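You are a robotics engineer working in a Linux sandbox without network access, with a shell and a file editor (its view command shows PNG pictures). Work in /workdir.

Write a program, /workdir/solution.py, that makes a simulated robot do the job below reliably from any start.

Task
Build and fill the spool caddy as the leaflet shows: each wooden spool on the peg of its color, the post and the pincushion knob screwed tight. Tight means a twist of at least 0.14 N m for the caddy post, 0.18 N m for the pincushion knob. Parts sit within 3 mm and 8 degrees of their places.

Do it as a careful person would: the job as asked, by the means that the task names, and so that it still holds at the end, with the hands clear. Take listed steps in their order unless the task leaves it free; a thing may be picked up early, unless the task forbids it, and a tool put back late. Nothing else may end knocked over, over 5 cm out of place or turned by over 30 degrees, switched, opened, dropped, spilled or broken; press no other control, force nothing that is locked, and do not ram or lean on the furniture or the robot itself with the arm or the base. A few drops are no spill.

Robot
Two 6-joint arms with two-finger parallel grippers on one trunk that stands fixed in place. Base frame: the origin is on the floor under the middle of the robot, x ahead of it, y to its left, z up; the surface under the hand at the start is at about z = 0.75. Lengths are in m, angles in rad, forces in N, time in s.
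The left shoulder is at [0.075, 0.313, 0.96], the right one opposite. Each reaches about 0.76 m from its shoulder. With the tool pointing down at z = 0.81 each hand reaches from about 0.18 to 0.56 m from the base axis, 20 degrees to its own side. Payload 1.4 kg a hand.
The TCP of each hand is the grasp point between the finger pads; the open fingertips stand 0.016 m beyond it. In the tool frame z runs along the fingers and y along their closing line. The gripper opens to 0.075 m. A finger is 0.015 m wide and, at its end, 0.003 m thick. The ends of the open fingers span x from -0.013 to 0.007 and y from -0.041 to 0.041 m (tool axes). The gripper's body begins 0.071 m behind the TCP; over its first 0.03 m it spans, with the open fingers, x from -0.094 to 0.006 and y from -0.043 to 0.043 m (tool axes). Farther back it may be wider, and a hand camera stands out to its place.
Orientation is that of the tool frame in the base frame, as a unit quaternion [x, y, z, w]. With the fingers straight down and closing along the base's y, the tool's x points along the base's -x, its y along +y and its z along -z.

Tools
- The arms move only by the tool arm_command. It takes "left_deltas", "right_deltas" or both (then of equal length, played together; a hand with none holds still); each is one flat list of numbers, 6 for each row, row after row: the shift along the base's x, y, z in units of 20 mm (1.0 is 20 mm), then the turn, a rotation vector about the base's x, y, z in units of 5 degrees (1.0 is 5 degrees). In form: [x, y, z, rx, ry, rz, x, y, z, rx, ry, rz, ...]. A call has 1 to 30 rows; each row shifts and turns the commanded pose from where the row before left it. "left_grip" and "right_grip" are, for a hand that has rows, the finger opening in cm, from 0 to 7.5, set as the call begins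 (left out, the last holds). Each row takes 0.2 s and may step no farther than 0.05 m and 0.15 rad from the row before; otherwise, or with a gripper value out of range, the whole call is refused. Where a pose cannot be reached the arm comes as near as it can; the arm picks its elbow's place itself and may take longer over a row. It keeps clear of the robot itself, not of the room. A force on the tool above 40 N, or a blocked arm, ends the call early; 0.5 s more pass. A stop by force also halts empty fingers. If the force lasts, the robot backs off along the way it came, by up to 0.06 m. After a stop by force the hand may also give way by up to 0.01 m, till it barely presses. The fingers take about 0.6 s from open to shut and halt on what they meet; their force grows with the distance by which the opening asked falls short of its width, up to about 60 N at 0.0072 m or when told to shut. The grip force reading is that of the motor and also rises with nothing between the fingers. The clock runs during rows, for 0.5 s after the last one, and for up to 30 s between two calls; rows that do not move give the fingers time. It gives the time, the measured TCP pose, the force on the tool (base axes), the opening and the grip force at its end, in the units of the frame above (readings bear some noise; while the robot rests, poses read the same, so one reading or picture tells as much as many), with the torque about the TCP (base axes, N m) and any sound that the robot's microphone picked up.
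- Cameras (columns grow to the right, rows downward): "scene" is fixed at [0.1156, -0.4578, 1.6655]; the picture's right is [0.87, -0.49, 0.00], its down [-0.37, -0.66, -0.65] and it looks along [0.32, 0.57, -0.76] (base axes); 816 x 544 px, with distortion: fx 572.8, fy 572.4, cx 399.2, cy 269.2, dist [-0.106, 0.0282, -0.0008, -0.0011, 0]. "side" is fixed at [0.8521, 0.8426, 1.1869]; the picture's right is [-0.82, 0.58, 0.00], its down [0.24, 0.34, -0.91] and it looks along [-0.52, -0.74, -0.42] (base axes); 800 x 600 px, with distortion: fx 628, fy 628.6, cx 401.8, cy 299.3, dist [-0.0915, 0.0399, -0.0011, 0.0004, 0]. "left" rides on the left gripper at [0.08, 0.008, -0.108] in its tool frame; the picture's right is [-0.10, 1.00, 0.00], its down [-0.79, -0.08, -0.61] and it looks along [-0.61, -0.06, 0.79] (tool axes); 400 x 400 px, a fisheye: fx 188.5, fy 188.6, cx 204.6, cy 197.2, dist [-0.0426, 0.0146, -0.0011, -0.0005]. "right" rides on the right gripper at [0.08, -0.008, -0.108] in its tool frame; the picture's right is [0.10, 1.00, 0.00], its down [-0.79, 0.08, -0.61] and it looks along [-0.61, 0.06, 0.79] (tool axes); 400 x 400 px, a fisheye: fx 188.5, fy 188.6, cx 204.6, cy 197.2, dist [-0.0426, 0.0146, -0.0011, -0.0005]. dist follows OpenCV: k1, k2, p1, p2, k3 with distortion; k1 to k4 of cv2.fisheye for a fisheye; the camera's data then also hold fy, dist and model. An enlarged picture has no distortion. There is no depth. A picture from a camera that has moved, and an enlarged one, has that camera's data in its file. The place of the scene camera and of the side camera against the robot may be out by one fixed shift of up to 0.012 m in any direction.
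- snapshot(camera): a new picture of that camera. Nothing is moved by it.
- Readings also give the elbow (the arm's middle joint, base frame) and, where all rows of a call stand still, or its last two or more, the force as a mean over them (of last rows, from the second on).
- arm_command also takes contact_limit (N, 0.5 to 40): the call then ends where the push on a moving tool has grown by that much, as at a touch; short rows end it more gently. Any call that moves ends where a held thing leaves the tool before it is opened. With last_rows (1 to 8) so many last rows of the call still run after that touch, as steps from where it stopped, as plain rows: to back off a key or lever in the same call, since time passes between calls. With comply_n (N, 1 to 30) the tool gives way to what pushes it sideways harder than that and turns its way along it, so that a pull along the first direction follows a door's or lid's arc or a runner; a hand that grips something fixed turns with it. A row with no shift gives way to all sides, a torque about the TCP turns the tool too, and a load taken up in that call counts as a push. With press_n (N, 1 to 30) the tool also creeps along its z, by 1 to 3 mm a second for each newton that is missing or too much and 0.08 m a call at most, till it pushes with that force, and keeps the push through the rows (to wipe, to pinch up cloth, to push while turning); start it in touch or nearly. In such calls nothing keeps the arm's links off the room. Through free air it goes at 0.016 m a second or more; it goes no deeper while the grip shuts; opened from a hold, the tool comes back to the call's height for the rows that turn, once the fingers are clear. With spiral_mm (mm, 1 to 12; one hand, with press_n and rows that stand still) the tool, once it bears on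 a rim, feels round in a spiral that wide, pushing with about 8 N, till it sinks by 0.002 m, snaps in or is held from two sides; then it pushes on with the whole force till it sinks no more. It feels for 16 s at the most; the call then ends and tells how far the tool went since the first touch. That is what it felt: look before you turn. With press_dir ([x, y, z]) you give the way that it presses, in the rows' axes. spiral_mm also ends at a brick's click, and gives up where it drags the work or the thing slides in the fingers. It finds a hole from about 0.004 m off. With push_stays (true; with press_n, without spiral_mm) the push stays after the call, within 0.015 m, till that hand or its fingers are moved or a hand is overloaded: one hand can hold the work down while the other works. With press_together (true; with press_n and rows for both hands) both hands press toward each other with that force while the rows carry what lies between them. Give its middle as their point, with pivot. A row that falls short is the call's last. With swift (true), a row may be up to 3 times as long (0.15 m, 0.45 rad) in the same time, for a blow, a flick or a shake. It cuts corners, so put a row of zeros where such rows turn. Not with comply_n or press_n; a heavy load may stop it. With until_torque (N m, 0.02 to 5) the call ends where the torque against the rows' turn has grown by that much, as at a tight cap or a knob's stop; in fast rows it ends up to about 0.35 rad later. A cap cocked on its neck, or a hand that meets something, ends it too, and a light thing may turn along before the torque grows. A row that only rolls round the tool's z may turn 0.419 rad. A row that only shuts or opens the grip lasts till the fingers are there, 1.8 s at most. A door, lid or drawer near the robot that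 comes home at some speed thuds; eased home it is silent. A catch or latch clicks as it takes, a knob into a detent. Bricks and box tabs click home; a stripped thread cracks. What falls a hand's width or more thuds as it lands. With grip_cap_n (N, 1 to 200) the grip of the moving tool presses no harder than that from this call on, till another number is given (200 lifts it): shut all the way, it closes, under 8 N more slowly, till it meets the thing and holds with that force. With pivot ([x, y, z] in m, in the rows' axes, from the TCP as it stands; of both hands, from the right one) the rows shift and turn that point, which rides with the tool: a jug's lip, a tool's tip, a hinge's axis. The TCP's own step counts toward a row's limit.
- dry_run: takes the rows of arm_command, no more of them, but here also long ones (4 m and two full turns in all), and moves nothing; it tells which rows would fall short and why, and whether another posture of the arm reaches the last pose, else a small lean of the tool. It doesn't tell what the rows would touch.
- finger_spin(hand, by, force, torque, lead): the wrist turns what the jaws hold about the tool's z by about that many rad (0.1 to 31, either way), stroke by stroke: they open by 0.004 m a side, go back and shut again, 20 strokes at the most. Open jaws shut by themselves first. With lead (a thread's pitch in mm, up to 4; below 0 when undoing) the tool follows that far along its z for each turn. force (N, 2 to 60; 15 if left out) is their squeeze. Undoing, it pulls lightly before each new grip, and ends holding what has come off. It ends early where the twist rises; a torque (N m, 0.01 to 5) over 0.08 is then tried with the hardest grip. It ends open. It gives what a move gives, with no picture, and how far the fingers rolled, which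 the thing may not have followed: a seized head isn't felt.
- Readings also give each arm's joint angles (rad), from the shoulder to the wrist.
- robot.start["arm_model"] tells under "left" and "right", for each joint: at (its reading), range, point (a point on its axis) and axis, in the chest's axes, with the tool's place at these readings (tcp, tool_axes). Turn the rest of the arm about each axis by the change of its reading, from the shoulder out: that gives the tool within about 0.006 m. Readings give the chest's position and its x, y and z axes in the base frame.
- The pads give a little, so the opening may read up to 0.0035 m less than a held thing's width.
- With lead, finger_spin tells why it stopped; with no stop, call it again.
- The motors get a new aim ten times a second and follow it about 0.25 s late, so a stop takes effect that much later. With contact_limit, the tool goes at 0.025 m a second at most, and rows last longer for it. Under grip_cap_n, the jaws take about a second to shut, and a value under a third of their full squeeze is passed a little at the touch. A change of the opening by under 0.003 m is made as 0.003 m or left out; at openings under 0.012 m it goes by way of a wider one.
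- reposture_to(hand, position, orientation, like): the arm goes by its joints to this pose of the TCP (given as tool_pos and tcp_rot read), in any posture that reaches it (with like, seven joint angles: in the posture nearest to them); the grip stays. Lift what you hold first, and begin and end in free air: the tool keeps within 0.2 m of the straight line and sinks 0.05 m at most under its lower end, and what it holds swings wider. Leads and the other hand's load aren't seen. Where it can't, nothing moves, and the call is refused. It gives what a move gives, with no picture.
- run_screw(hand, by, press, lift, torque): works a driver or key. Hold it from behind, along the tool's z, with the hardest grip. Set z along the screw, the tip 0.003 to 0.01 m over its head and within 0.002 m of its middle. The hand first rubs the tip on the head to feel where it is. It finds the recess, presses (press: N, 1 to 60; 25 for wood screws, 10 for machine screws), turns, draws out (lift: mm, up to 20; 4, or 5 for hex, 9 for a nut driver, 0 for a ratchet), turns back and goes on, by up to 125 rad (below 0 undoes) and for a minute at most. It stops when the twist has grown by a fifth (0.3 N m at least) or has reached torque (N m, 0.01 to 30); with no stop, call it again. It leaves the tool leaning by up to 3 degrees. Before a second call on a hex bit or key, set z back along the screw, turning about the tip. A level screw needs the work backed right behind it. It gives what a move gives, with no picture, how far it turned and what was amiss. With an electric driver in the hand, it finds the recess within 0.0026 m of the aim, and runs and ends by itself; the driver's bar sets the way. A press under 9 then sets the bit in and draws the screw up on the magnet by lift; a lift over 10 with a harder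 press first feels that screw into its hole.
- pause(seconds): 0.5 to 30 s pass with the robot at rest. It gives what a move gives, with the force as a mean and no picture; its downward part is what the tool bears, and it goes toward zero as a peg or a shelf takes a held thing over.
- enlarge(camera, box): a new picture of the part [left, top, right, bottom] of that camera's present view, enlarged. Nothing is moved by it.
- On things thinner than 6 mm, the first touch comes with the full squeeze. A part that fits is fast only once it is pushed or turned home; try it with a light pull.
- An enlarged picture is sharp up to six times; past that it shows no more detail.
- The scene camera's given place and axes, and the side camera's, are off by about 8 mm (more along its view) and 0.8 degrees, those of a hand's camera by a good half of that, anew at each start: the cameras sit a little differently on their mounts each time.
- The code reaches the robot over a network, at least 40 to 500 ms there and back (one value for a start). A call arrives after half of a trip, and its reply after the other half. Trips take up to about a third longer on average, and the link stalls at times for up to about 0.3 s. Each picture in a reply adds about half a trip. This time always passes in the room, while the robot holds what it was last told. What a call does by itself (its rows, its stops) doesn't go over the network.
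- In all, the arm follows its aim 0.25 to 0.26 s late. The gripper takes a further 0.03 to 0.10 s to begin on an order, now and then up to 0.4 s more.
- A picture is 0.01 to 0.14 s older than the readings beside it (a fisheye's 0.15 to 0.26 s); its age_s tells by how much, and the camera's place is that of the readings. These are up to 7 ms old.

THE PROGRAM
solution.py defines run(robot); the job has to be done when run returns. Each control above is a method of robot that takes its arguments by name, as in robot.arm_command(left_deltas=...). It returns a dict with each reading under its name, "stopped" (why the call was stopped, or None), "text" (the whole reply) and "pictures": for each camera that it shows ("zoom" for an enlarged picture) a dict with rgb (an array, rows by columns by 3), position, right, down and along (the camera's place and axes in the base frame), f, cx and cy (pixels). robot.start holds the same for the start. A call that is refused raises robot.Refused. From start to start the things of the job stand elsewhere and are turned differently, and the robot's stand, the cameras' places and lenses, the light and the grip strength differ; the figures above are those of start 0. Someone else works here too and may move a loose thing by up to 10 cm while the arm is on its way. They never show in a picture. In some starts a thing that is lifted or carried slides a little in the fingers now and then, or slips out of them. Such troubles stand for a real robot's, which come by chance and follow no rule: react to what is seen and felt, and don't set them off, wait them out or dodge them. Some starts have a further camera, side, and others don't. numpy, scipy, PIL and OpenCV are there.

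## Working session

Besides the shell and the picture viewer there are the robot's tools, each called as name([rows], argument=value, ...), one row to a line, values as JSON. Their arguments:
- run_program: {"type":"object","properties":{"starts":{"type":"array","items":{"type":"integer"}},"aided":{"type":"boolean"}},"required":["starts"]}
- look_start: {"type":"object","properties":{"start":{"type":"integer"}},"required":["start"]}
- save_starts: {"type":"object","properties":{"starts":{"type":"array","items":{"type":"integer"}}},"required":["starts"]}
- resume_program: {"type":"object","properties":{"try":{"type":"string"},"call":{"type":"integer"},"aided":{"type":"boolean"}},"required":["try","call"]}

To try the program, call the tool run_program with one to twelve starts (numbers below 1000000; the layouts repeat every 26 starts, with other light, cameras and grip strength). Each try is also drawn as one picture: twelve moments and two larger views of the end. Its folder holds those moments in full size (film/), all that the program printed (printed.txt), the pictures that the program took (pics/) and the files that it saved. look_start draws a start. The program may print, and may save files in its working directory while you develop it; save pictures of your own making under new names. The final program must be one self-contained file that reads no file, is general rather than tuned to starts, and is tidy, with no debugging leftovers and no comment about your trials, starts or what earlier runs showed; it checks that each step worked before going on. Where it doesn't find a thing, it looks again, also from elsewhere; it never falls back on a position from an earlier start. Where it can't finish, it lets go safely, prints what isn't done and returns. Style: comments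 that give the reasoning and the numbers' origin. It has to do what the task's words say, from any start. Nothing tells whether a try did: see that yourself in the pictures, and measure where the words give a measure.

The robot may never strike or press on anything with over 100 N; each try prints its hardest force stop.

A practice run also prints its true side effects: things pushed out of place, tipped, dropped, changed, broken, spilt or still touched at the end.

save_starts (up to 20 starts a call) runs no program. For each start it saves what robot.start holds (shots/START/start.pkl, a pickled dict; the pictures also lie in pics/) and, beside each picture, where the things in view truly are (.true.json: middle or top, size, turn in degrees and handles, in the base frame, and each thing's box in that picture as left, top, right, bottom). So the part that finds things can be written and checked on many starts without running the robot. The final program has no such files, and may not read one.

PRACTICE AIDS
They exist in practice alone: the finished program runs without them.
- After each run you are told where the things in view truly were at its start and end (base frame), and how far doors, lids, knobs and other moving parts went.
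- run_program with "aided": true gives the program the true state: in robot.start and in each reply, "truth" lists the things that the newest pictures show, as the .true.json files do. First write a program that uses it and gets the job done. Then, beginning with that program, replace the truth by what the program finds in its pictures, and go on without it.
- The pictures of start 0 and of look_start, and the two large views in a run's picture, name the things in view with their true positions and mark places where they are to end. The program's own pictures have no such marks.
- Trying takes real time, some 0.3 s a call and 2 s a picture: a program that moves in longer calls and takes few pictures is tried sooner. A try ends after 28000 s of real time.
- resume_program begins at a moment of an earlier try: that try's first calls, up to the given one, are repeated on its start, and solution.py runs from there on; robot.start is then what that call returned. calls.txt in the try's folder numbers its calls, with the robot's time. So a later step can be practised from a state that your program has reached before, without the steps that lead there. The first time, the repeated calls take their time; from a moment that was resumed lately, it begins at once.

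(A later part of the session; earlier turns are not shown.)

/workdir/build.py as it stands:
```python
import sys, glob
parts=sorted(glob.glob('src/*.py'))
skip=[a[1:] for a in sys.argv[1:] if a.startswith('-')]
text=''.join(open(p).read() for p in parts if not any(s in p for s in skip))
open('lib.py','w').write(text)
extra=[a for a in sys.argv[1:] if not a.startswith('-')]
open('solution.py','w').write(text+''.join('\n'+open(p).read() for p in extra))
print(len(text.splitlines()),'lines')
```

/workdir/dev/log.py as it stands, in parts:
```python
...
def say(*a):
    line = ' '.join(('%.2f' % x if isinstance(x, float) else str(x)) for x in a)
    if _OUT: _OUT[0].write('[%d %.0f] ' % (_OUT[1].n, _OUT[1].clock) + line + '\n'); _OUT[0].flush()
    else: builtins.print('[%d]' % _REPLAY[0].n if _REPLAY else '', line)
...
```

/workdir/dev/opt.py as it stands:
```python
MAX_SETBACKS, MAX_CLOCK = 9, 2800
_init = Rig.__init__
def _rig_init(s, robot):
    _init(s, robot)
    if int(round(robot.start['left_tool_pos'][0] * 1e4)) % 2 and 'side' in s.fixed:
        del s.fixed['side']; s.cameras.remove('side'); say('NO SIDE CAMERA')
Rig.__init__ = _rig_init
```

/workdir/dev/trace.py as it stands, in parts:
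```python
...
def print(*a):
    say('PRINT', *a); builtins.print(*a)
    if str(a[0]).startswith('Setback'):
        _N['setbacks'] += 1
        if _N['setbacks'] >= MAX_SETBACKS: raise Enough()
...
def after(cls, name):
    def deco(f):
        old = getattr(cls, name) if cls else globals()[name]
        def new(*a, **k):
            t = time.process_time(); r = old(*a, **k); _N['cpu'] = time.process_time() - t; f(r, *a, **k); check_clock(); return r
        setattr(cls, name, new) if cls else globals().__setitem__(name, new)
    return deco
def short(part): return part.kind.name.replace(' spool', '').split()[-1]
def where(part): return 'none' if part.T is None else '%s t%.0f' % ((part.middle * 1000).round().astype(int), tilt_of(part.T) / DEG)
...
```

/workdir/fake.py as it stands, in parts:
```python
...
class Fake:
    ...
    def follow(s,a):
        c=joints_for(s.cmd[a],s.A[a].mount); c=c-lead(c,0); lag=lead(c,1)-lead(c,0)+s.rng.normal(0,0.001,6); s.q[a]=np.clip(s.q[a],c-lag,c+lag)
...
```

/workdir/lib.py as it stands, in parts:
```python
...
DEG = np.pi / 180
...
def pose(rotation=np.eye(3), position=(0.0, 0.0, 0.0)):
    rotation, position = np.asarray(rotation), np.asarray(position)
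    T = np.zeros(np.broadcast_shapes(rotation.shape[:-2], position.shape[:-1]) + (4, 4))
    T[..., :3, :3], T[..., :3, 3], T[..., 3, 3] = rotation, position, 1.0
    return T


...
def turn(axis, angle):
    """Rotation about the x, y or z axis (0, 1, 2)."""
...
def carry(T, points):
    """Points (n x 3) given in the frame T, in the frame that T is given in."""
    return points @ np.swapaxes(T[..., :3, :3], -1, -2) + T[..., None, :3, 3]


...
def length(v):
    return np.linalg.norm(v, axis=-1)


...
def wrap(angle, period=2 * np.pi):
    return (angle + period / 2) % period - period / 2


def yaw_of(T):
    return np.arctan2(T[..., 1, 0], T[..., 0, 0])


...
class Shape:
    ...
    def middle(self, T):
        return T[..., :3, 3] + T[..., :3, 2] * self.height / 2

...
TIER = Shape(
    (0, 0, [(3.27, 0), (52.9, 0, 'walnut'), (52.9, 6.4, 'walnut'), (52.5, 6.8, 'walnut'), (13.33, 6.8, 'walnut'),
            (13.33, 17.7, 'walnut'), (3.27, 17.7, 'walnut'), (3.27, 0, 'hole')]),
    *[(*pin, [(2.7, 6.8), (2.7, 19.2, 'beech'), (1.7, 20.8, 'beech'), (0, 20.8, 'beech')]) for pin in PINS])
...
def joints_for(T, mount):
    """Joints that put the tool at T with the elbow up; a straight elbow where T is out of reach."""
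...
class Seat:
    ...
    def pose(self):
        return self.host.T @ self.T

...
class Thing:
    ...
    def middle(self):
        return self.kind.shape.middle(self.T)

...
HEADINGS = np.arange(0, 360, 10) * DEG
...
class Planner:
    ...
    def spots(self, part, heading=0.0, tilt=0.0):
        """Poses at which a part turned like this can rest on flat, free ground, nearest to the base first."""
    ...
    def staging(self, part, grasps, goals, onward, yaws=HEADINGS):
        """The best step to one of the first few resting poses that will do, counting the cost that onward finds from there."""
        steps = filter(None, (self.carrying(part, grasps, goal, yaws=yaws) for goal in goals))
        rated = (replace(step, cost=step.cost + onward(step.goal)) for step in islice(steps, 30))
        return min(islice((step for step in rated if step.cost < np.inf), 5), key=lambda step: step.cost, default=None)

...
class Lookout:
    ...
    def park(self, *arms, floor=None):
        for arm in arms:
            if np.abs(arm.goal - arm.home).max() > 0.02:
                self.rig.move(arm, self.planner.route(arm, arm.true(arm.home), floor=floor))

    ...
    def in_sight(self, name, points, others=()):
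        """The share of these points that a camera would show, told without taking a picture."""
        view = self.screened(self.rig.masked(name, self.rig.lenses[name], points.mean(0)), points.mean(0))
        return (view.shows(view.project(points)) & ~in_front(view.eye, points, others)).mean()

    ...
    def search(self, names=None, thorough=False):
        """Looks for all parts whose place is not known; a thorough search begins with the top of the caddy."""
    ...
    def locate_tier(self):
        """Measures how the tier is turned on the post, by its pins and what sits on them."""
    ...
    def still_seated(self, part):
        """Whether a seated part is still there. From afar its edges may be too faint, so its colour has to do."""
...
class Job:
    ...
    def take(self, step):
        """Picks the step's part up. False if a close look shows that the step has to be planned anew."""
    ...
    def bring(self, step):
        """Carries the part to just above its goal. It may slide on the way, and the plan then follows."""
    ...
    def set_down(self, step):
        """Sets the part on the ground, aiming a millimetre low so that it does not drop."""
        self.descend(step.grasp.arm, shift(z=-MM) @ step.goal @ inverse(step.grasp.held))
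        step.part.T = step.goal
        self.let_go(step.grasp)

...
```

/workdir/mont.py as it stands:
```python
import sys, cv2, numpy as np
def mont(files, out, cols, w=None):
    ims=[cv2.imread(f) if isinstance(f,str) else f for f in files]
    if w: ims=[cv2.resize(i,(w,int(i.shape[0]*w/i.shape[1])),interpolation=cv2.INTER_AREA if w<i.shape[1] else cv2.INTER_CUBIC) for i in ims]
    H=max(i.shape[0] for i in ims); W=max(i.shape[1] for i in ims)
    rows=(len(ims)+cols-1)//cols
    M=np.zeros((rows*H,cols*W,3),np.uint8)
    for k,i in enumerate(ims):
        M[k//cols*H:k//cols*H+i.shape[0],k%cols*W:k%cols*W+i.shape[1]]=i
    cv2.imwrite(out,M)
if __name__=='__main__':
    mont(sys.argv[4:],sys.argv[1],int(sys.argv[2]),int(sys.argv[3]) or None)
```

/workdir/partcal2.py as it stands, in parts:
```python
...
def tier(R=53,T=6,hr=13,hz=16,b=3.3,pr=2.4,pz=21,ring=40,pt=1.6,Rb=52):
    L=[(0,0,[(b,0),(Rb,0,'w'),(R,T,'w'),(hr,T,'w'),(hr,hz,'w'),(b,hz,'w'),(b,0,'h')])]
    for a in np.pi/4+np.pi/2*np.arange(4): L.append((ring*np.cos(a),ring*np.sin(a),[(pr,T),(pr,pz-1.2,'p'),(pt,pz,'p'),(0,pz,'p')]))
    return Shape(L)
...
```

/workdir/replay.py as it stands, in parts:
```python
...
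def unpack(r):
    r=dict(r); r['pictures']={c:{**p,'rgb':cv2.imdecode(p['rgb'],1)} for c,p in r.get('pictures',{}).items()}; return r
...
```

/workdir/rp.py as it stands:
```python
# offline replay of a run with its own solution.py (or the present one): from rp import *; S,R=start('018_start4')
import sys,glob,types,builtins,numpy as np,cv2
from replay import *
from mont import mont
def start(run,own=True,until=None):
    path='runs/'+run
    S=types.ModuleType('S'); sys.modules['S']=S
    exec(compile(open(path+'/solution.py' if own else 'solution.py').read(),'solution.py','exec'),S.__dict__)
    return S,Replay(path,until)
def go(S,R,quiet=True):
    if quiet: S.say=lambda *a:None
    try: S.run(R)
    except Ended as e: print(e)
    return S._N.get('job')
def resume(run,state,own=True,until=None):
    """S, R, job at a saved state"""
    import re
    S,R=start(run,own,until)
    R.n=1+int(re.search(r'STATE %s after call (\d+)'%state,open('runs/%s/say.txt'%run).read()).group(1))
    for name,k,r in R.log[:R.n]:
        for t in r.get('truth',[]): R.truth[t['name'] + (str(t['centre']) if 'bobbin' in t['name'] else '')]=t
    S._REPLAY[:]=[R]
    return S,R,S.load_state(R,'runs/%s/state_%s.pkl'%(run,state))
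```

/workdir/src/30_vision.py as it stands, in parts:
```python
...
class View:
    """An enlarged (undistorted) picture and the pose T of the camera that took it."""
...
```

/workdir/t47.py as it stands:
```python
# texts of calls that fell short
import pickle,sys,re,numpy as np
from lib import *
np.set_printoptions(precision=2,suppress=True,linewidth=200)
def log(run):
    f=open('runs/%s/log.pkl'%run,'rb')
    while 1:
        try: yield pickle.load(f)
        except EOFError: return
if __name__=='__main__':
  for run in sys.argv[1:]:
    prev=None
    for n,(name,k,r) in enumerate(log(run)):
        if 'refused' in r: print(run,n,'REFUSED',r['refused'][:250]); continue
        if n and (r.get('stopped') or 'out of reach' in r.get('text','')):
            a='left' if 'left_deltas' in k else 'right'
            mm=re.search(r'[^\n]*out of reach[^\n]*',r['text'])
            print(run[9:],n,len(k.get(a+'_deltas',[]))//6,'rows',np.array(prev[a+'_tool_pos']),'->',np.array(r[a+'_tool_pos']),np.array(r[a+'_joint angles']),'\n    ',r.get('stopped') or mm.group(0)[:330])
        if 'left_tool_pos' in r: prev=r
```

```bash
cd /workdir && cat t48.py t49.py; python3 t49.py 029_start4 640 800 200 | head -60; ./sy 029 4 640 800 160 | head -70
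```

```text
from t47 import *
import sys
run,N=sys.argv[1],int(sys.argv[2])
prev=None
for n,(name,k,r) in enumerate(log(run)):
    if n==0:
        print({a:[(round(j['at'],2),np.round(j['range'],2).tolist()) for j in r['arm_model'][a]['joints']] if 'joints' in r['arm_model'][a] else r['arm_model'][a].keys() for a in ['left']})
    if n==N:
        a='left' if 'left_deltas' in k else 'right'; m=np.array([0.06,0.3*(1 if a=='left' else -1),0.96])
        T=pose(Rotation.from_quat(prev[a+'_tcp_rot']).as_matrix(),prev[a+'_tool_pos'])
        print('start',joints_for(T,m),np.array(prev[a+'_joint angles']))
        for i,row in enumerate(np.array(k[a+'_deltas']).reshape(-1,6)):
            T=nudged(T,row*np.repeat([0.02,5*DEG],3)); print(i+1,T[:3,3],joints_for(T,m))
        T=pose(Rotation.from_quat(r[a+'_tcp_rot']).as_matrix(),r[a+'_tool_pos'])
        print('end',joints_for(T,m),np.array(r[a+'_joint angles']))
        print(r['text'][:900]); break
    if 'left_tool_pos' in r: prev=r
from t47 import *
run,lo,hi=sys.argv[1],int(sys.argv[2]),int(sys.argv[3])
last={}
for n,(name,k,r) in enumerate(log(run)):
    if n>hi: break
    out=[]
    for t in r.get('truth',[]):
        if 'steel bobbin' in t['name']:
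            key='bob'; v=(tuple(t['centre']),t['tilt'])
            if v not in last.setdefault('bob',set()): last['bob'].add(v); out.append('bobbin %s t%d'%(t['centre'],t['tilt']))
            continue
        v=(t['centre'],t['yaw'],t['tilt'])
        if last.get(t['name'])!=v: out.append('%s %s y%d t%d'%(t['name'].replace(' wooden spool','').replace('caddy ',''),t['centre'],t['yaw'],t['tilt']))
        last[t['name']]=v
    if n>=lo and name!='enlarge':
        a='left' if 'left_deltas' in k or k.get('hand')=='left' else 'right'
        print(n,name[:4],a[0],np.round(np.array(r[a+'_tool_pos'])*1000).astype(int),'F',np.array(r[a+'_force']),'o%.1f'%(r[a+'_opening']*1000),'; '.join(out)[:int(sys.argv[4]) if len(sys.argv)>4 else 200])
640 arm_ l [447  35 902] F [-6.3  9.  -2.4] o63.6 
642 arm_ l [447  34 902] F [-5.9  7.   0.6] o44.4 base [0.451, 0.038, 0.775] y149 t0; green [0.396, 0.002, 0.79] y151 t0; white [0.516, 0.047, 0.79] y130 t0; orange [0.429, 0.1, 0.79] y115 t0; post [0.451, 0.038, 0.825] y23 t0; pincushion knob [0.451
643 arm_ l [457  41 905] F [-4.6 -0.8 -4.7] o44.4 base [0.45, 0.039, 0.777] y148 t1; green [0.395, 0.005, 0.793] y150 t1; white [0.516, 0.047, 0.79] y129 t1; red [0.487, 0.095, 0.791] y153 t1; purple [0.497, -0.007, 0.791] y159 t1; yellow [0.389, 0.0
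644 arm_ l [462  43 906] F [-0.8 -0.7 -2.9] o63.6 base [0.45, 0.039, 0.775] y148 t0; green [0.394, 0.005, 0.79] y150 t0; white [0.515, 0.047, 0.79] y128 t0; red [0.486, 0.095, 0.79] y153 t0; purple [0.496, -0.007, 0.79] y159 t0; yellow [0.388, 0.061,
645 arm_ l [450  34 902] F [-7.8  9.  -0.9] o63.6 green [0.395, 0.005, 0.79] y150 t0; upper tier [0.449, 0.039, 0.861] y-33 t0
648 arm_ l [441  34 904] F [ 5.5 -4.4  0.5] o63.6 
649 arm_ l [442  32 904] F [ 3.7 -2.  -0.6] o44.8 base [0.45, 0.039, 0.775] y147 t0; green [0.394, 0.005, 0.79] y149 t0; upper tier [0.449, 0.04, 0.861] y-33 t0
650 arm_ l [453  45 904] F [-4.1 -0.5 -3.5] o44.8 green [0.394, 0.004, 0.79] y149 t0; white [0.515, 0.046, 0.79] y128 t0; upper tier [0.45, 0.039, 0.861] y-33 t0; pincushion knob [0.45, 0.039, 0.891] y127 t0
651 arm_ l [459  44 906] F [-1.9 -0.7 -3.2] o63.6 base [0.45, 0.039, 0.775] y148 t0; green [0.394, 0.004, 0.79] y150 t0; red [0.486, 0.094, 0.79] y153 t0; purple [0.496, -0.008, 0.79] y159 t0
652 arm_ l [446  37 902] F [-7.7  8.6 -2. ] o63.6 
654 arm_ l [444  33 903] F [-7.6  8.4 -1.9] o63.6 
655 arm_ l [444  33 903] F [-4.2  5.   0. ] o44.4 
656 arm_ l [463  48 904] F [ 0.   0.  -3.9] o44.4 base [0.461, 0.047, 0.775] y124 t0; green [0.396, 0.037, 0.79] y127 t0; white [0.524, 0.028, 0.79] y106 t0; red [0.515, 0.084, 0.79] y130 t0; purple [0.485, -0.014, 0.79] y136 t0; yellow [0.413, 0.092
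657 arm_ l [464  45 906] F [ 1.9 -0.7 -2.8] o64.4 red [0.516, 0.084, 0.79] y130 t0
658 arm_ l [456  40 903] F [-6.6  9.  -2.4] o64.4 
660 arm_ l [455  41 903] F [-5.9  6.4  0.1] o44.0 upper tier [0.461, 0.047, 0.861] y-56 t0
661 arm_ l [470  46 905] F [-3.2 -0.2 -6.2] o44.0 base [0.467, 0.043, 0.775] y17 t0; green [0.477, 0.108, 0.79] y19 t0; white [0.431, -0.012, 0.79] y-2 t0; red [0.487, -0.02, 0.79] y23 t0; purple [0.402, 0.038, 0.79] y29 t0; yellow [0.524, 0.075, 0.7
662 arm_ l [470  45 906] F [-0.3 -0.4 -4.1] o64.4 red [0.487, -0.021, 0.79] y23 t0; pincushion knob [0.467, 0.043, 0.89] y-89 t0
663 arm_ l [462  37 902] F [-9.2  8.9 -2. ] o64.4 
665 arm_ l [464  41 946] F [-8.3  6.9 -3.3] o64.4 
669 arm_ l [ 276  404 1041] F [3.7 0.8 4.1] o64.4 
670 arm_ r [ 438 -288  824] F [0.7 1.  3.9] o35.2 
674 arm_ r [ 438 -286  779] F [1.  1.7 3.8] o35.2 
675 arm_ r [ 438 -286  779] F [-1.3  0.5  3.9] o19.2 bobbin [0.442, -0.286, 0.765] t0
676 arm_ r [ 438 -286  826] F [-1.   1.5 -4.1] o19.2 bobbin [0.442, -0.286, 0.811] t0
678 arm_ r [448   3 906] F [-1.8  0.7  2.1] o19.2 bobbin [0.448, 0.004, 0.89] t0
681 arm_ r [451   8 898] F [-1.5 -1.1 -1.3] o19.2 bobbin [0.451, 0.009, 0.881] t2
683 arm_ r [450   4 902] F [0.  0.5 3. ] o19.2 bobbin [0.45, 0.005, 0.886] t0
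685 arm_ r [453   9 899] F [-3.2 -2.  -1.6] o19.2 bobbin [0.452, 0.01, 0.882] t1
686 arm_ r [452  10 899] F [-0.8  0.   0. ] o19.2 bobbin [0.452, 0.011, 0.882] t1
687 arm_ r [451  10 898] F [-1.3 -0.1 -0.3] o19.2 bobbin [0.451, 0.01, 0.881] t1
688 arm_ r [451  10 898] F [-2.1 -0.8 -1.2] o19.2 
689 arm_ r [451  10 898] F [-1.8 -1.1 -2.2] o19.2 
691 arm_ r [450  10 893] F [-1.  -1.9  0.4] o19.2 bobbin [0.451, 0.01, 0.876] t2
692 arm_ r [448   8 882] F [ 0.6 -0.5  2.2] o19.2 bobbin [0.449, 0.008, 0.866] t3
693 arm_ r [449   9 884] F [ 1.2 -0.3 -0.7] o19.2 green [0.477, 0.107, 0.79] y19 t0; pincushion knob [0.467, 0.043, 0.891] y-89 t0
694 arm_ r [449  10 881] F [ 7.4  4.9 -0.4] o19.2 bobbin [0.45, 0.009, 0.863] t1; pincushion knob [0.467, 0.043, 0.89] y-89 t0
695 arm_ r [450  11 880] F [8.  5.1 0.3] o30.0 bobbin [0.45, 0.009, 0.863] t0
696 arm_ r [452   7 926] F [-1.9 -0.5 -3.7] o30.0 
700 arm_ r [ 276 -405 1042] F [ 3.8 -0.9  3.5] o30.0 
701 arm_ l [295 -38 819] F [0.8 1.5 3.5] o34.0 
703 arm_ l [294 -37 774] F [0.9 0.1 3.7] o34.0 
704 arm_ l [294 -37 774] F [1.7 1.1 3.2] o19.2 
705 arm_ l [296 -36 820] F [-2.4  0.5 -5.3] o19.2 bobbin [0.299, -0.035, 0.801] t0
707 arm_ l [426  65 905] F [0.6 1.3 3.5] o19.2 bobbin [0.43, 0.065, 0.889] t1
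710 arm_ l [428  64 894] F [-0.5  0.8 -0.4] o19.2 bobbin [0.431, 0.063, 0.878] t2
711 arm_ l [429  64 894] F [-3.   0.1  0.2] o19.2 bobbin [0.432, 0.062, 0.878] t1
712 arm_ l [429  64 895] F [ 0.2 -1.1  0.1] o19.2 bobbin [0.432, 0.062, 0.879] t2
713 arm_ l [431  62 897] F [ 1.4 -2.4 -0.5] o19.2 bobbin [0.434, 0.06, 0.881] t2
715 arm_ l [432  62 897] F [ 3.5 -2.9  0.1] o19.2 bobbin [0.434, 0.06, 0.881] t1
716 arm_ l [432  62 892] F [-0.6 -0.6  2.7] o19.2 bobbin [0.434, 0.06, 0.876] t1
717 arm_ l [429  63 884] F [ 2.2 -1.9  2.9] o19.2 green [0.477, 0.108, 0.79] y19 t0; bobbin [0.449, 0.009, 0.863] t0; bobbin [0.433, 0.062, 0.869] t2
718 arm_ l [431  63 885] F [ 1.8 -1.6  1.2] o19.2 
719 arm_ l [430  62 878] F [1.2 0.4 4.2] o19.2 bobbin [0.434, 0.061, 0.863] t0
720 arm_ l [430  62 878] F [0.4 0.5 0.1] o29.2 
721 arm_ l [430  64 923] F [-1.2 -0.5 -4.3] o29.2 
725 arm_ l [463  38 948] F [0.5 1.  4.2] o64.4 
727 arm_ l [461  38 900] F [-0.4  3.1  1.7] o64.4 
728 arm_ l [461  37 899] F [ 2.2 -0.9  3.7] o44.4 green [0.477, 0.107, 0.79] y19 t0; red [0.486, -0.021, 0.79] y23 t0
729 arm_ l [470  45 900] F [-9.3  3.2 -3.3] o44.4 base [0.468, 0.042, 0.775] y-91 t0; green [0.526, 0.012, 0.79] y-89 t0; white [0.427, 0.094, 0.79] y-110 t0; red [0.401, 0.044, 0.79] y-86 t0; purple [0.483, 0.106, 0.79] y-80 t0; yellow [0.48, -0.022
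[642 1108] stroke 110 2.00 caddy -0.4 off [-2.24 -1.61] drift [-15.5 -4.39] [149.0, 23.0, -32.0, -15.0]
[648 1124] stroke 110 2.00 caddy 1.7 off [-7.91 -0.19] drift [-18.77 -4.88] [148.0, 21.0, -33.0, -125.0]
[654 1144] stroke 110 2.00 caddy -0.2 off [-1.02 -3.16] drift [-15.66 -4.28] [148.0, 21.0, -33.0, 127.0]
[660 1160] stroke 110 2.00 caddy 22.8 off [-1.37 1.73] drift [-5.89 4.47] [124.0, -2.0, -56.0, 21.0]
[665 1175] stroke 110 2.00 caddy 107.4 off [-1.78 0.49] drift [0.56 0.01] [17.0, -109.0, -163.0, -89.0]
[669 1179] inspect [-0.57 0.35 0.2] lean [0.04 0.23 0.] +++ sup
[669 1179] plan bobbin [444 -284 765] t0 right cost 1.65 seat pitch 40 open 35 q [0.07 0.39 0.85 -0.37 -0.08 0.04]
[674 1192] hover [0.21 1.37 0.] [444 -282 765] t0 ok
[675 1197] down err [0.83 -0.68 0.76] F [1. 1.7 3.8]
[678 1201] held [0.17 0.01 -0.77] swing 0.4 open 19.2/11.6 sup 0.73
[680 1205] held [0.06 0.04 -0.13] swing 0.1 open 19.2/11.6 sup 0.86
[681 1205] gauge [-5.1 -0.94 27.32] lean [-0.19 0.15 0.] + sup 0.88
[682 1208] aim 236:0.2@5
[683 1208] gauge [0.86 -0.36 18.75] lean [2.09 0.8 0.] + sup 0.74
[685 1210] gauge [-3.28 -2.34 23.28] lean [0.08 0.11 0.] + sup 0.86
[690 1217] aim 235:1.7@6 36:1.3@6 3:0.9@5 3:0.9@5 3:0.8@5
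[691 1217] gauge [1.68 -0.34 18.9] lean [1.5 0.17 0.] + sup 0.65
[691 1217] aim 
[694 1224] enter OK 2:0.4@-1 W:0.8@-10
[700 1228] inspect [0.34 0.07 -0.12] lean [0.13 -0.15 0.] +++ sup
[700 1228] plan bobbin [300 -35 756] t0 left cost 1.53 seat pitch 40 open 35 q [-0.98 0.49 0.72 -0.35 0.05 -0.04]
[703 1245] hover [-0.2 0.88 0.] [299 -34 756] t0 ok
[704 1247] down err [0.87 0.06 0.03] F [0.9 0.1 3.7]
[707 1251] held [-1.18 0.16 -0.12] swing 0.6 open 19.2/11.6 sup 0.67
[709 1255] held [0.1 -0.02 -0.11] swing 0.0 open 19.2/11.6 sup 0.72
[710 1255] gauge [-5.75 0.48 26.83] lean [-0.52 -0.41 0.] + sup 0.75
[714 1262] aim 236:3.5@2 23:2.3@2 3:2.3@2 3:0.7@5
[715 1262] gauge [0.36 -1.48 18.38] lean [-1.47 0.05 0.] + sup 0.73
[716 1263] aim 36:0.5@5
[719 1269] enter OK 2:1.5@0 W:1.1@-7
[725 1274] inspect [0.32 0.36 -0.1] lean [-0.05 -0.21 0.] +++ sup
[725 1274] plan bobbin [513 -294 765] t0 right cost 1.95 spin 135 pitch 40 open 35 q [0.03 0.57 0.54 -0.23 -0.06 0.01]
[728 1286] down err [-0.33 1.02 -2.1] F [-0.4 3.1 1.7]
[733 1298] stroke 110 0.00 caddy 108.3 off [-2.33 0.28] drift [0.57 -0.42] [-92.0, 142.0, 88.0, 162.0]
[738 1309] stroke 31 0.00 caddy 27.3 off [-2.77 1.31] drift [-1.12 4.1] [-119.0, 115.0, 60.0, 133.0]
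[739 1312] plan bobbin [513 -294 765] t0 right cost 1.94 seat pitch 40 open 35 q [0.03 0.57 0.54 -0.23 -0.06 0.01]
[743 1323] hover [-0.75 0.08 0.] [512 -294 765] t0 ok
[744 1329] down err [1.39 -0.34 0.97] F [0.2 0.4 3.8]
[747 1332] held [0.27 0.1 -0.91] swing 0.2 open 19.2/11.6 sup 0.68
[749 1338] held [0.16 -0.03 -0.12] swing 0.1 open 19.2/11.6 sup 0.78
[750 1338] gauge [-4.93 -1.32 26.38] lean [0.23 0.35 0.] + sup 0.79
[752 1342] aim 256:1.1@3 56:0.3@3
[753 1342] gauge [0.04 -0.69 16.4] lean [-0.24 -1.05 0.] + sup 0.74
[753 1342] aim 
[754 1344] enter OK 2:0.6@-6
[759 1348] inspect [0.47 0.21 -0.14] lean [0.12 -0.41 0.] ++ sup
[759 1348] plan thimble [591 -295 769] t0 right cost 0.89 seat pitch 40 open 33 q [0.02 0.78 0.13 -0.04 -0.05 0.]
[761 1357] hover [-0.56 -0.29 0.] [590 -295 769] t0 ok
[762 1359] down err [1.83 -0.57 0.7] F [0.5 0.7 2.5]
[765 1363] held [0.65 0.36 -1.11] swing 1.3 open 15.5/7.2 sup 0.98
[767 1368] held [0.13 -0.17 -0.07] swing 0.4 open 15.5/7.2 sup 0.77
[768 1368] gauge [-5.13 0.98 27.77] lean [-0.43 -0.33 0.] + sup 0.88
[771 1374] aim 123:2.3@3 236:1.2@5 16:0.3@5
[772 1374] gauge [2.2 -0.82 17.97] lean [0.66 0.45 0.] + sup 0.85
[775 1378] aim 26:1.1@2 3:1.4@5 3:0.4@3
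[780 1383] inspect [-0.18 0.55 -0.01] lean [0.17 1.23 0.] ++ sup
[783 1395] down err [0.46 -0.47 0.63] F [-0.3 0.9 2.8]
[788 1407] stroke 110 0.00 caddy 108.3 off [-0.05 0.6] drift [3.07 3.53] [132.0, 6.0, -48.0, 24.0]
[793 1424] stroke 110 0.00 caddy 108.8 off [2.58 1.61] drift [6.72 2.79] [23.0, -103.0, -157.0, -86.0]
[799 1441] stroke 110 0.00 caddy 108.5 off [-0.27 0.89] drift [3.69 4.22] [-85.0, 148.0, 94.0, 165.0]Exception ignored on flushing sys.stdout:
BrokenPipeError: [Errno 32] Broken pipe
```

```bash
cd /workdir && cat > t61.py <<'EOF'
from t47 import *
for run in sys.argv[1:]:
    last=None; out=[]
    for n,(name,k,r) in enumerate(log(run)):
        for t in r.get('truth',[]):
            if t['name']=='caddy base':
                c=np.array(t['centre'][:2])*1000
                if last is None or np.hypot(*(c-last))>6: out.append('%d:%s'%(n,c.round().astype(int).tolist())); last=c
    print(run,' '.join(out))
EOF
python3 t61.py 029_start4 029_start3 029_start5 029_start7 029_start8 029_start9 029_start14 029_start39; python3 t48.py 029_start10 338 | tail -12;  python3 t48.py 029_start10 552 | tail -32; cat fk.txt
```

```text
029_start4 0:[521, 18] 119:[515, 20] 120:[465, 42] 301:[461, 47] 556:[457, 42] 611:[456, 36] 632:[451, 40] 656:[461, 47] 661:[467, 43] 785:[472, 47]
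029_start3 0:[549, 89] 409:[542, 88] 497:[537, 84] 542:[531, 82] 543:[531, 91] 597:[530, 101] 603:[541, 96] 737:[548, 85] 805:[550, 97]
029_start5 0:[550, 78] 304:[544, 80] 512:[537, 79] 538:[539, 72] 551:[543, 79] 555:[545, 73] 560:[544, 83] 711:[554, 77] 792:[553, 86]
029_start7 0:[522, 180]
029_start8 0:[552, 139] 209:[546, 137] 531:[540, 138] 699:[549, 150] 774:[552, 144]
029_start9 0:[546, 125] 322:[540, 128] 763:[546, 127]
029_start14 0:[546, -30] 253:[540, -33] 277:[549, -29] 282:[542, -23] 417:[536, -20] 430:[542, -29] 498:[540, -22] 710:[541, -33] 720:[535, -35] 726:[536, -29] 732:[541, -38] 737:[539, -29] 748:[543, -34] 760:[539, -29] 765:[538, -38] 771:[532, -41] 778:[528, -36] 784:[531, -24] 789:[539, -34] 796:[535, -39] 802:[533, -32] 819:[544, -31] 858:[548, -26] 897:[547, -32] 973:[546, -22]
029_start39 0:[541, 189] 221:[535, 190] 798:[539, 196] 916:[540, 189] 1177:[536, 194]
{'left': dict_keys(['at', 'range', 'point', 'axis', 'slides', 'tcp', 'tool_axes'])}
start [-0.6  -0.27  0.25  1.33  0.43 -1.  ] [-0.6  -0.27  0.    1.82  1.33  1.14 -1.  ]
17 [ 0.36 -0.42  1.04] [-0.47 -0.04  0.07  1.16  0.36 -0.83]
18 [ 0.33 -0.41  1.04] [-0.51 -0.12  0.14  1.21  0.39 -0.88]
19 [ 0.3  -0.41  1.04] [-0.55 -0.2   0.21  1.25  0.42 -0.93]
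20 [ 0.27 -0.4   1.04] [-0.59 -0.28  0.28  1.3   0.44 -0.97]
21 [ 0.27 -0.4   1.04] [-0.59 -0.28  0.28  1.3   0.44 -0.97]
22 [ 0.27 -0.4   1.04] [-0.59 -0.28  0.28  1.3   0.44 -0.97]
23 [ 0.27 -0.4   1.04] [-0.59 -0.28  0.28  1.3   0.44 -0.97]
end [-0.59 -0.25  0.29  1.33  0.42 -0.99] [-0.59 -0.26  0.    1.86  1.33  1.15 -0.99]
clock: 845.4
left_tool_pos: [0.2737, 0.4035, 1.0401]
left_tcp_rot: [0.214, 0.946, -0.055, 0.238]
left_force: [0.4, 0.5, -0.6]
left_mean force: [1.54, 0.68, 0.97]
left_moment: [-0.01, 0.02, -0.02]
left_opening: 0.036
left_finger_force: 0.1
left_joint angles: [-0.599, -0.26, 0.0, 1.815, 1.323, 1.147, -0.986]
left_elbow: [0.0201, 0.273, 1.215]
right_tool_pos: [0.2665, -0.3971, 1.0266]
right_tcp_rot: [-0.213, 0.95, 0.075, 0.217]
right_force: [-1.7, 0.9, -2.9]
right_mean force: [2.44, 0.81, -0.46]
right_moment: [0.01, -0.03, 0.02]
right_opening: 0.0594
right_finger_force: 0.1
right_joint angles: [-0.59, -0.255, 0.0, 1.861, 1.332, 1.152, -0.986]
right_elbow: [0.0209, -0.2742, 1.2148]
right joints allow a turn about the tool's z of: [3.316, -1.047]
chest position: [-0.0, -0.0, 0.96]
chest axes: [[1.0, 0.0, 0.0], [0.0, 1.0, 0.0], [0.0, 0.0, 1.0]]
stops so far: 1
stopped in row 23 (right hand): tTraceback (most recent call last):
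  File "/workdir/t48.py", line 12, in <module>
    for i,row in enumerate(np.array(k[a+'_deltas']).reshape(-1,6)):
                                    ~^^^^^^^^^^^^^
KeyError: 'right_deltas'
```

```bash
cd /workdir && python3 t49.py 029_start4 108 126 330; ./sy 029 4 100 135 200; python3 t48.py 029_start10 337 | tail -42 | head -22; python3 t48.py 029_start10 337 | tail -3
```

```text
110 arm_ l [436  13 940] F [0.  0.8 2.5] o25.2 post [0.443, 0.019, 0.945] y-145 t49
111 repo l [437  17 939] F [ 0.2 -1.6 -4.8] o25.2 post [0.443, 0.023, 0.942] y-144 t49
112 arm_ l [436  17 937] F [1.7 0.2 2.3] o25.2 post [0.443, 0.023, 0.941] y-145 t48
113 arm_ l [439  19 974] F [-2.8  0.5 -4.3] o25.2 post [0.443, 0.022, 0.977] y-145 t48
116 arm_ l [394 -81 838] F [1.1 0.1 3.6] o25.2 post [0.399, -0.081, 0.833] y143 t1
117 arm_ l [395 -84 810] F [1.5 0.7 3. ] o25.2 post [0.4, -0.083, 0.805] y143 t0
118 arm_ l [395 -83 811] F [ 0.5 -0.1  0.2] o33.3 post [0.401, -0.083, 0.805] y143 t0
119 arm_ l [396 -80 855] F [-1.9 -0.1 -4.9] o33.3 base [0.515, 0.02, 0.775] y-92 t0
120 arm_ l [397 -80 901] F [-1.6  0.1 -4.4] o33.3 base [0.465, 0.042, 0.775] y-88 t0
121 arm_ l [ 276  405 1042] F [ 0.8 -1.9 -4.6] o33.3 
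[100 133] hover [0.93 -0.35 0.59] [329 378 765] t93 ok
[101 138] down err [-1.55 0.43 -0.11] F [0.4 1.5 3.5]
[104 141] held [-0.93 2.36 0.95] swing 1.9 open 25.2/15.0 sup 0.80
[107 150] held [0.37 -0.05 -0.26] swing 0.3 open 25.2/15.0 sup 0.67
[110 150] gauge [-2.74 -0.21 25.36] lean [-0.08 -1.2 0.] +++ sup 0.74
[112 154] PRINT Setback: the left arm was stopped: it cannot go on that way.
[116 157] held [-0.87 -0.09 0.91] swing 0.5 open 25.2/15.0 sup 0.72
[118 166] down err [1.58 -1.48 2.1] F [1.5 0.7 3.]
{'left': dict_keys(['at', 'range', 'point', 'axis', 'slides', 'tcp', 'tool_axes'])}
start [-0.59 -0.04  1.03  0.    0.22 -0.37] [ 0.59 -0.03  0.    2.59  0.01  1.79  0.37]
1 [0.31 0.16 0.82] [-0.57  0.    1.04 -0.05  0.18 -0.34]
2 [0.31 0.15 0.81] [-0.57  0.04  1.06 -0.11  0.18 -0.33]
3 [0.31 0.15 0.8 ] [-0.57  0.08  1.07 -0.17  0.17 -0.33]
4 [0.31 0.15 0.79] [-0.57  0.12  1.09 -0.22  0.16 -0.32]
5 [0.31 0.15 0.79] [-0.59  0.12  1.09 -0.22  0.16 -0.35]
6 [0.31 0.15 0.79] [-0.59  0.12  1.09 -0.22  0.16 -0.35]
7 [0.31 0.15 0.79] [-0.59  0.13  1.09 -0.23  0.2  -0.35]
8 [0.31 0.15 0.79] [-0.59  0.14  1.1  -0.24  0.21 -0.36]
9 [0.31 0.15 0.78] [-0.6   0.15  1.1  -0.26  0.22 -0.37]
10 [0.31 0.15 0.78] [-0.6   0.15  1.1  -0.26  0.22 -0.37]
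11 [0.31 0.15 0.78] [-0.6   0.15  1.1  -0.26  0.22 -0.37]
end [-0.59 -0.01  1.04 -0.03  0.22 -0.37] [ 0.59 -0.01  0.    2.61 -0.03  1.78  0.37]
clock: 535.2
left_tool_pos: [0.3135, 0.1547, 0.8211]
left_tcp_rot: [0.076, 0.951, -0.037, 0.297]
left_force: [-0.9, -1.1, 3.5]
left_moment: [0.07, 0.08, 0.1]
left_opening: 0.0435
left_finger_force: 0.0
left_joint angles: [0.59, -0.005, 0.0, 2.606, -0.031, 1.785, 0.367]
left joints allow a turn about the tool's z of: [2.618, -1.745]
chest position: [-0.0, -0.0, 0.96]
chest axes: [[1.0, 0.0, 0.0], [0.0, 1.0, 0.0], [0.0
```

```bash
cd /workdir && cat t47.py | head -30; cat > t62.py <<'EOF'
from t47 import *
import glob,re
rows=[]
for d in sorted(glob.glob('runs/02[4-9]_start*')):
    run=d[5:]
    try: L=list(log(run))
    except Exception as e: continue
    for n,(name,k,r) in enumerate(L):
        if name!='arm_command' or 'text' not in r: continue
        a='left' if 'left_deltas' in k else 'right'; m=np.array([0.06,0.3*(1 if a=='left' else -1),0.96])
        T=pose(Rotation.from_quat(r[a+'_tcp_rot']).as_matrix(),r[a+'_tool_pos']); q=joints_for(T,m)
        cam=carry(T,np.array([[0.08,0,-0.108]]))[0]
        bad='meet' in r['text']
        rows.append((bad,length((cam-m)[:2]),cam[2],cam[0],length((T[:3,3]-m)[:2]),*q))
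        if bad: print(run,n,re.search(r'[^\n]*meet[^\n]*',r['text']).group(0)[-150:],np.round(rows[-1][1:],3).tolist())
R=np.array(rows); g=R[R[:,0]==0]; g=g[np.argsort(g[:,1])]
np.set_printoptions(precision=3,suppress=True); print(g[g[:,2]<0.98][:25,1:])
EOF
python3 t62.py; cat fk.txt
```

```text
# texts of calls that fell short
import pickle,sys,re,numpy as np
from lib import *
np.set_printoptions(precision=2,suppress=True,linewidth=200)
def log(run):
    f=open('runs/%s/log.pkl'%run,'rb')
    while 1:
        try: yield pickle.load(f)
        except EOFError: return
if __name__=='__main__':
  for run in sys.argv[1:]:
    prev=None
    for n,(name,k,r) in enumerate(log(run)):
        if 'refused' in r: print(run,n,'REFUSED',r['refused'][:250]); continue
        if n and (r.get('stopped') or 'out of reach' in r.get('text','')):
            a='left' if 'left_deltas' in k else 'right'
            mm=re.search(r'[^\n]*out of reach[^\n]*',r['text'])
            print(run[9:],n,len(k.get(a+'_deltas',[]))//6,'rows',np.array(prev[a+'_tool_pos']),'->',np.array(r[a+'_tool_pos']),np.array(r[a+'_joint angles']),'\n    ',r.get('stopped') or mm.group(0)[:330])
        if 'left_tool_pos' in r: prev=r
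027_start10 291 left hand out of reach, approached as far as the arm can: row 3 (row 3: the arm would meet the robot's body; short by 0.007 m and 0.0 rad) [0.141, 0.863, 0.189, 0.264, 0.471, -0.033, 1.096, -0.013, 0.008, -0.056]
027_start10 309 left hand out of reach, approached as far as the arm can: row 9 (row 9: the arm would meet the robot's body; short by 0.003 m and 0.017 rad) [0.147, 0.856, 0.195, 0.265, 0.464, 0.085, 1.035, 0.014, 0.002, -0.062]
027_start7 323 left hand out of reach, approached as far as the arm can: row 4 (row 4: the arm would meet the robot's body; short by 0.005 m and 0.0 rad) [0.137, 0.863, 0.188, 0.252, 0.481, 0.028, 1.06, 0.065, 0.064, -0.151]
029_start10 337 left hand out of reach, approached as far as the arm can: row 2 (row 2: the arm would meet the robot's body; short by 0.009 m and 0.0 rad) [0.178, 0.864, 0.188, 0.292, -0.59, -0.006, 1.036, -0.031, 0.217, -0.367]
[[ 0.113  0.885  0.172  0.184 -0.06   0.312  0.881  0.464 -0.066 -0.073]
 [ 0.114  0.886  0.172  0.184 -0.059  0.311  0.878  0.467 -0.069 -0.062]
 [ 0.115  0.932  0.173  0.185 -0.062  0.157  0.814  0.687 -0.066 -0.075]
 [ 0.116  0.931  0.175  0.186 -0.05   0.166  0.81   0.684 -0.071 -0.061]
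 [ 0.123  0.879  0.181  0.201 -0.27   0.293  0.875  0.413 -0.063  0.101]
 [ 0.124  0.883  0.182  0.203 -0.268  0.278  0.867  0.434 -0.067  0.102]
 [ 0.124  0.911  0.182  0.203 -0.268  0.187  0.831  0.564 -0.063  0.104]
 [ 0.127  0.927  0.185  0.207 -0.266  0.137  0.796  0.636 -0.06   0.104]
 [ 0.13   0.889  0.19   0.225 -0.277  0.08   0.95   0.34  -0.05   0.239]
 [ 0.13   0.861  0.19   0.224 -0.273  0.194  0.986  0.196 -0.055  0.24 ]
 [ 0.13   0.905  0.19   0.224 -0.268  0.026  0.921  0.424 -0.044  0.249]
 [ 0.13   0.861  0.19   0.224 -0.274  0.196  0.985  0.197 -0.055  0.241]
 [ 0.135  0.872  0.187  0.188 -0.213  0.13   1.053  0.307 -0.077  0.648]
 [ 0.135  0.872  0.187  0.187 -0.216  0.131  1.053  0.307 -0.075  0.65 ]
 [ 0.135  0.901  0.187  0.187 -0.209  0.017  1.007  0.471 -0.07   0.65 ]
 [ 0.136  0.909  0.187  0.251  0.477 -0.137  0.967  0.323  0.065 -0.152]
 [ 0.137  0.916  0.189  0.189 -0.203 -0.029  0.974  0.55  -0.069  0.655]
 [ 0.138  0.897  0.189  0.253  0.471 -0.106  0.997  0.255  0.087 -0.167]
 [ 0.141  0.909  0.188  0.264  0.47  -0.202  0.997  0.251  0.008 -0.058]
 [ 0.141  0.879  0.188  0.221 -0.522  0.336  0.803  0.43  -0.01   0.102]
 [ 0.142  0.885  0.19   0.265  0.466 -0.117  1.05   0.118  0.021 -0.065]
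 [ 0.142  0.925  0.189  0.221 -0.523  0.196  0.741  0.635 -0.004  0.101]
 [ 0.142  0.881  0.189  0.222 -0.521  0.332  0.798  0.439 -0.012  0.101]
 [ 0.144  0.911  0.19   0.223 -0.518  0.239  0.757  0.572 -0.012  0.105]
 [ 0.147  0.903  0.195  0.265  0.463 -0.079  0.946  0.269  0.003 -0.065]]
The caddy is built and filled.
0 clock 625 calls 226 cpu 34
```

```bash
cd /workdir && cat >> t62.py <<'EOF'
for lo,hi in [(0.7,0.8),(0.8,0.83),(0.83,0.85),(0.85,0.86),(0.86,0.87),(0.87,0.88),(0.88,0.9),(0.9,0.95),(0.95,1.05)]:
    h=g[(g[:,2]>lo)&(g[:,2]<=hi)]; print(lo,hi,np.sort(h[:,3])[:8])
EOF
python3 t62.py | tail -9; cat fk.txt
```

```text
0.7 0.8 [0.212 0.214 0.214 0.228 0.228 0.229 0.229 0.235]
0.8 0.83 [0.183 0.183 0.195 0.195 0.199 0.202 0.202 0.202]
0.83 0.85 [0.189 0.189 0.2   0.201 0.205 0.206 0.206 0.207]
0.85 0.86 [0.205 0.205 0.211 0.212 0.212 0.214 0.228 0.229]
0.86 0.87 [0.19  0.19  0.194 0.195 0.206 0.206 0.207 0.208]
0.87 0.88 [0.181 0.183 0.184 0.187 0.187 0.188 0.188 0.203]
0.88 0.9 [0.172 0.172 0.182 0.189 0.189 0.19  0.19  0.191]
0.9 0.95 [0.173 0.175 0.182 0.185 0.187 0.187 0.188 0.188]
0.95 1.05 [0.204 0.204 0.211 0.212 0.215 0.226 0.226 0.227]
The caddy is built and filled.
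0 clock 625 calls 226 cpu 34
The caddy is built and filled.
4 clock 582 calls 217 cpu 36
```

```bash
cd /workdir && cat > dev/white.py <<'EOF'
_persist = Job.persist
def _lay_white(job):
    P, part, w = job.planner, job.world.parts[5], job.world
    rng = np.random.default_rng(int(job.rig.robot.start['right_tool_pos'][0] * 1e4))
    for k in range(2):
        if part.T is None: return
        goals = np.concatenate([P.spots(part, h, np.pi / 2) for h in rng.uniform(0, 2 * np.pi, 4)]); rng.shuffle(goals)
        grasps = [g for g in P.grasps(part, part.T) if g.cost < 3]
        step = P.staging(part, grasps, goals, lambda T: 3 * rng.random(), HEADINGS if k == 0 else [0.0])
        if not step or not job.take(step): continue
        job.bring(step); job.set_down(step); job.lookout.park(*job.rig.arms)
        saved = [p.T for p in w.parts]; say('LAID white', where(part))
        for p in w.parts: p.T = None
        job.lookout.search()
        say('FOUND white', where(part))
        if k == 0 and (part.T is None or length(part.middle - part.kind.shape.middle(saved[5])) > 0.03): part.T = saved[5]
def _persist2(s, task, *a, **k):
    r = _persist(s, task, *a, **k)
    if r and task.__name__ == 'survey' and int(round(s.rig.robot.start['left_tool_pos'][1] * 1e4)) % 4:
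        try: _lay_white(s)
        except Trouble as t: say('LAY TROUBLE', t); s.upset = True
    return r
Job.persist = _persist2
EOF
sed -i 's/^MAX_SETBACKS, MAX_CLOCK = .*/MAX_SETBACKS, MAX_CLOCK = 9, 2900/' dev/opt.py
cat >> dev/trace.py <<'EOF'
@after(Lookout, 'locate_tier')
def _(r, s):
    tr = s.rig.robot.truth
    say('  tier yaw rel %.1f' % (wrap(yaw_of(s.world.tier.T) - yaw_of(s.world.base.T), np.pi / 2) / DEG), [tr[k]['yaw'] for k in ('caddy base', 'upper caddy tier') if k in tr], 'abs %.1f' % (yaw_of(s.world.tier.T) / DEG))
@after(Lookout, 'still_seated')
def _(r, s, part):
    if not r: say('  NOT SEATED', short(part))
EOF
python3 build.py dev/log.py dev/trace.py dev/opt.py dev/white.py && cat fk.txt && cat > t63.py <<'EOF'
# locate_tier and still_seated need pictures: try them on the last overview-like pictures of a finished run
from rp import *
import re
np.set_printoptions(precision=2,suppress=True,linewidth=200)
for run in sys.argv[1:]:
    S,R,job=resume(run,'survey',own=False)
    print(run,'loaded',type(job.lookout).__name__,hasattr(job.lookout,'locate_tier'))
EOF
python3 t63.py 029_start3; python3 -m pyflakes lib.py 2>/dev/null | head
```

```text
2385 lines
The caddy is built and filled.
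0 clock 625 calls 226 cpu 34
The caddy is built and filled.
4 clock 582 calls 217 cpu 36
The caddy is built and filled.
10 clock 580 calls 212 cpu 37
029_start3 loaded Lookout True
```

```bash
cd /workdir && cat > t63.py <<'EOF'
from rp import *
import re,time
np.set_printoptions(precision=2,suppress=True,linewidth=200)
for run in sys.argv[1:]:
  for state in (8,9,11,13):
    try: S,R,job=resume(run,state,own=False)
    except Exception as e: continue
    w,L,rig=job.world,job.lookout,job.rig; S.say=lambda *a:None
    for a in rig.arms: a.q=a.goal=a.home
    # the gauge pictures just before the state show the caddy as it is
    for n in range(R.n-1,R.n-6,-1):
        name,k,r=R.log[n]
        if name!='enlarge': break
        cam=k['camera']
        if cam not in rig.fixed: continue
        pic=unpack(r)['pictures']['zoom']; L.look=lambda name,pts:S.View(pic,rig.fixed[cam]); rig.cameras=[cam]; T0=w.tier.T; out=[]
        for d in (0,13,-30):
            w.follow(w.tier,T0@S.turn(2,d*S.DEG)); t=time.time(); L.locate_tier(); out.append(round(float(S.wrap(S.yaw_of(w.tier.T)-S.yaw_of(T0))/S.DEG),1)); w.follow(w.tier,T0)
        print(run,state,cam,'vis %.2f'%L.in_sight(cam,S.carry(T0,S.TIER.rims)),out,'%.1fs'%(time.time()-t),[int(L.still_seated(p)) for p in w.parts if p.seat and not p.thread and p is not w.tier] if state==13 else '',flush=True)
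EOF
(OMP_NUM_THREADS=1 python3 t63.py 029_start3 029_start4 029_start5 029_start7 > a.txt 2>&1 &); OMP_NUM_THREADS=1 python3 t63.py 029_start8 029_start9 029_start14 029_start39; sleep 5; cat a.txt
```

```text
029_start8 8 scene vis 1.00 [-0.2, -0.2, -0.2] 1.1s 
029_start8 9 scene vis 1.00 [-0.1, -0.1, -0.1] 1.3s 
029_start8 11 scene vis 1.00 [0.0, 0.0, 0.0] 1.6s 
029_start8 13 scene vis 1.00 [0.1, 0.1, 0.1] 2.1s [1, 1, 1, 1, 1, 1, 1, 1, 1, 1, 1]
029_start9 8 scene vis 1.00 [0.0, 0.0, 0.0] 0.7s 
029_start9 9 scene vis 1.00 [-0.1, -0.1, -0.1] 0.9s 
029_start9 11 scene vis 1.00 [0.0, 0.0, 0.0] 1.0s 
029_start14 8 side vis 1.00 [-0.0, -0.0, -0.1] 0.8s 
029_start14 8 scene vis 1.00 [0.0, 0.0, 0.0] 0.8s 
029_start14 9 side vis 1.00 [-0.1, -0.0, -0.1] 0.8s 
029_start14 9 scene vis 1.00 [-0.0, -0.0, -0.0] 1.2s 
029_start14 11 side vis 1.00 [0.0, 0.0, 0.0] 1.0s 
029_start14 13 side vis 1.00 [0.6, 0.6, 0.6] 1.0s [1, 1, 1, 1, 1, 1, 1, 1, 1, 1, 1]
029_start39 8 scene vis 0.00 [0.0, 13.0, -30.0] 0.0s 
029_start39 9 scene vis 0.00 [0.0, 13.0, -30.0] 0.0s 
029_start39 13 scene vis 0.00 [0.0, 13.0, -30.0] 0.0s [1, 1, 0, 0, 1, 1, 1, 1, 1, 1, 1]
029_start3 8 scene vis 1.00 [-1.4, -1.4, -1.4] 0.7s 
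029_start3 9 scene vis 1.00 [-0.1, -0.1, -0.1] 0.9s 
029_start3 13 scene vis 1.00 [0.5, 0.6, 0.6] 1.3s [1, 1, 1, 1, 1, 1, 1, 1, 1, 1, 1]
029_start4 8 scene vis 1.00 [0.0, 0.0, 0.0] 0.6s 
029_start4 9 scene vis 1.00 [-0.1, -0.1, -0.1] 1.0s 
029_start4 11 scene vis 1.00 [-0.2, -0.2, -0.2] 1.3s 
029_start5 8 scene vis 1.00 [0.2, 0.2, 0.1] 0.6s 
029_start5 9 scene vis 1.00 [-0.0, -0.0, -0.0] 0.8s 
029_start5 11 scene vis 1.00 [0.4, 0.4, 0.4] 1.5s 
029_start5 13 scene vis 1.00 [0.7, 0.7, -30.0] 1.4s [1, 1, 1, 1, 1, 1, 1, 1, 1, 1, 1]
029_start7 8 scene vis 1.00 [0.0, 0.0, 0.0] 0.8s 
029_start7 9 scene vis 1.00 [-0.1, -0.1, -0.1] 0.9s 
029_start7 11 scene vis 1.00 [0.1, 0.2, 0.1] 1.2s 
029_start7 13 scene vis 1.00 [-0.2, -0.1, -0.1] 1.3s [1, 1, 1, 1, 1, 1, 1, 1, 1, 1, 1]
```

```bash
cd /workdir && cp -r src bak/src_c13a && tail -3 solution.py
```

```text
        except Trouble as t: say('LAY TROUBLE', t); s.upset = True
    return r
Job.persist = _persist2
```

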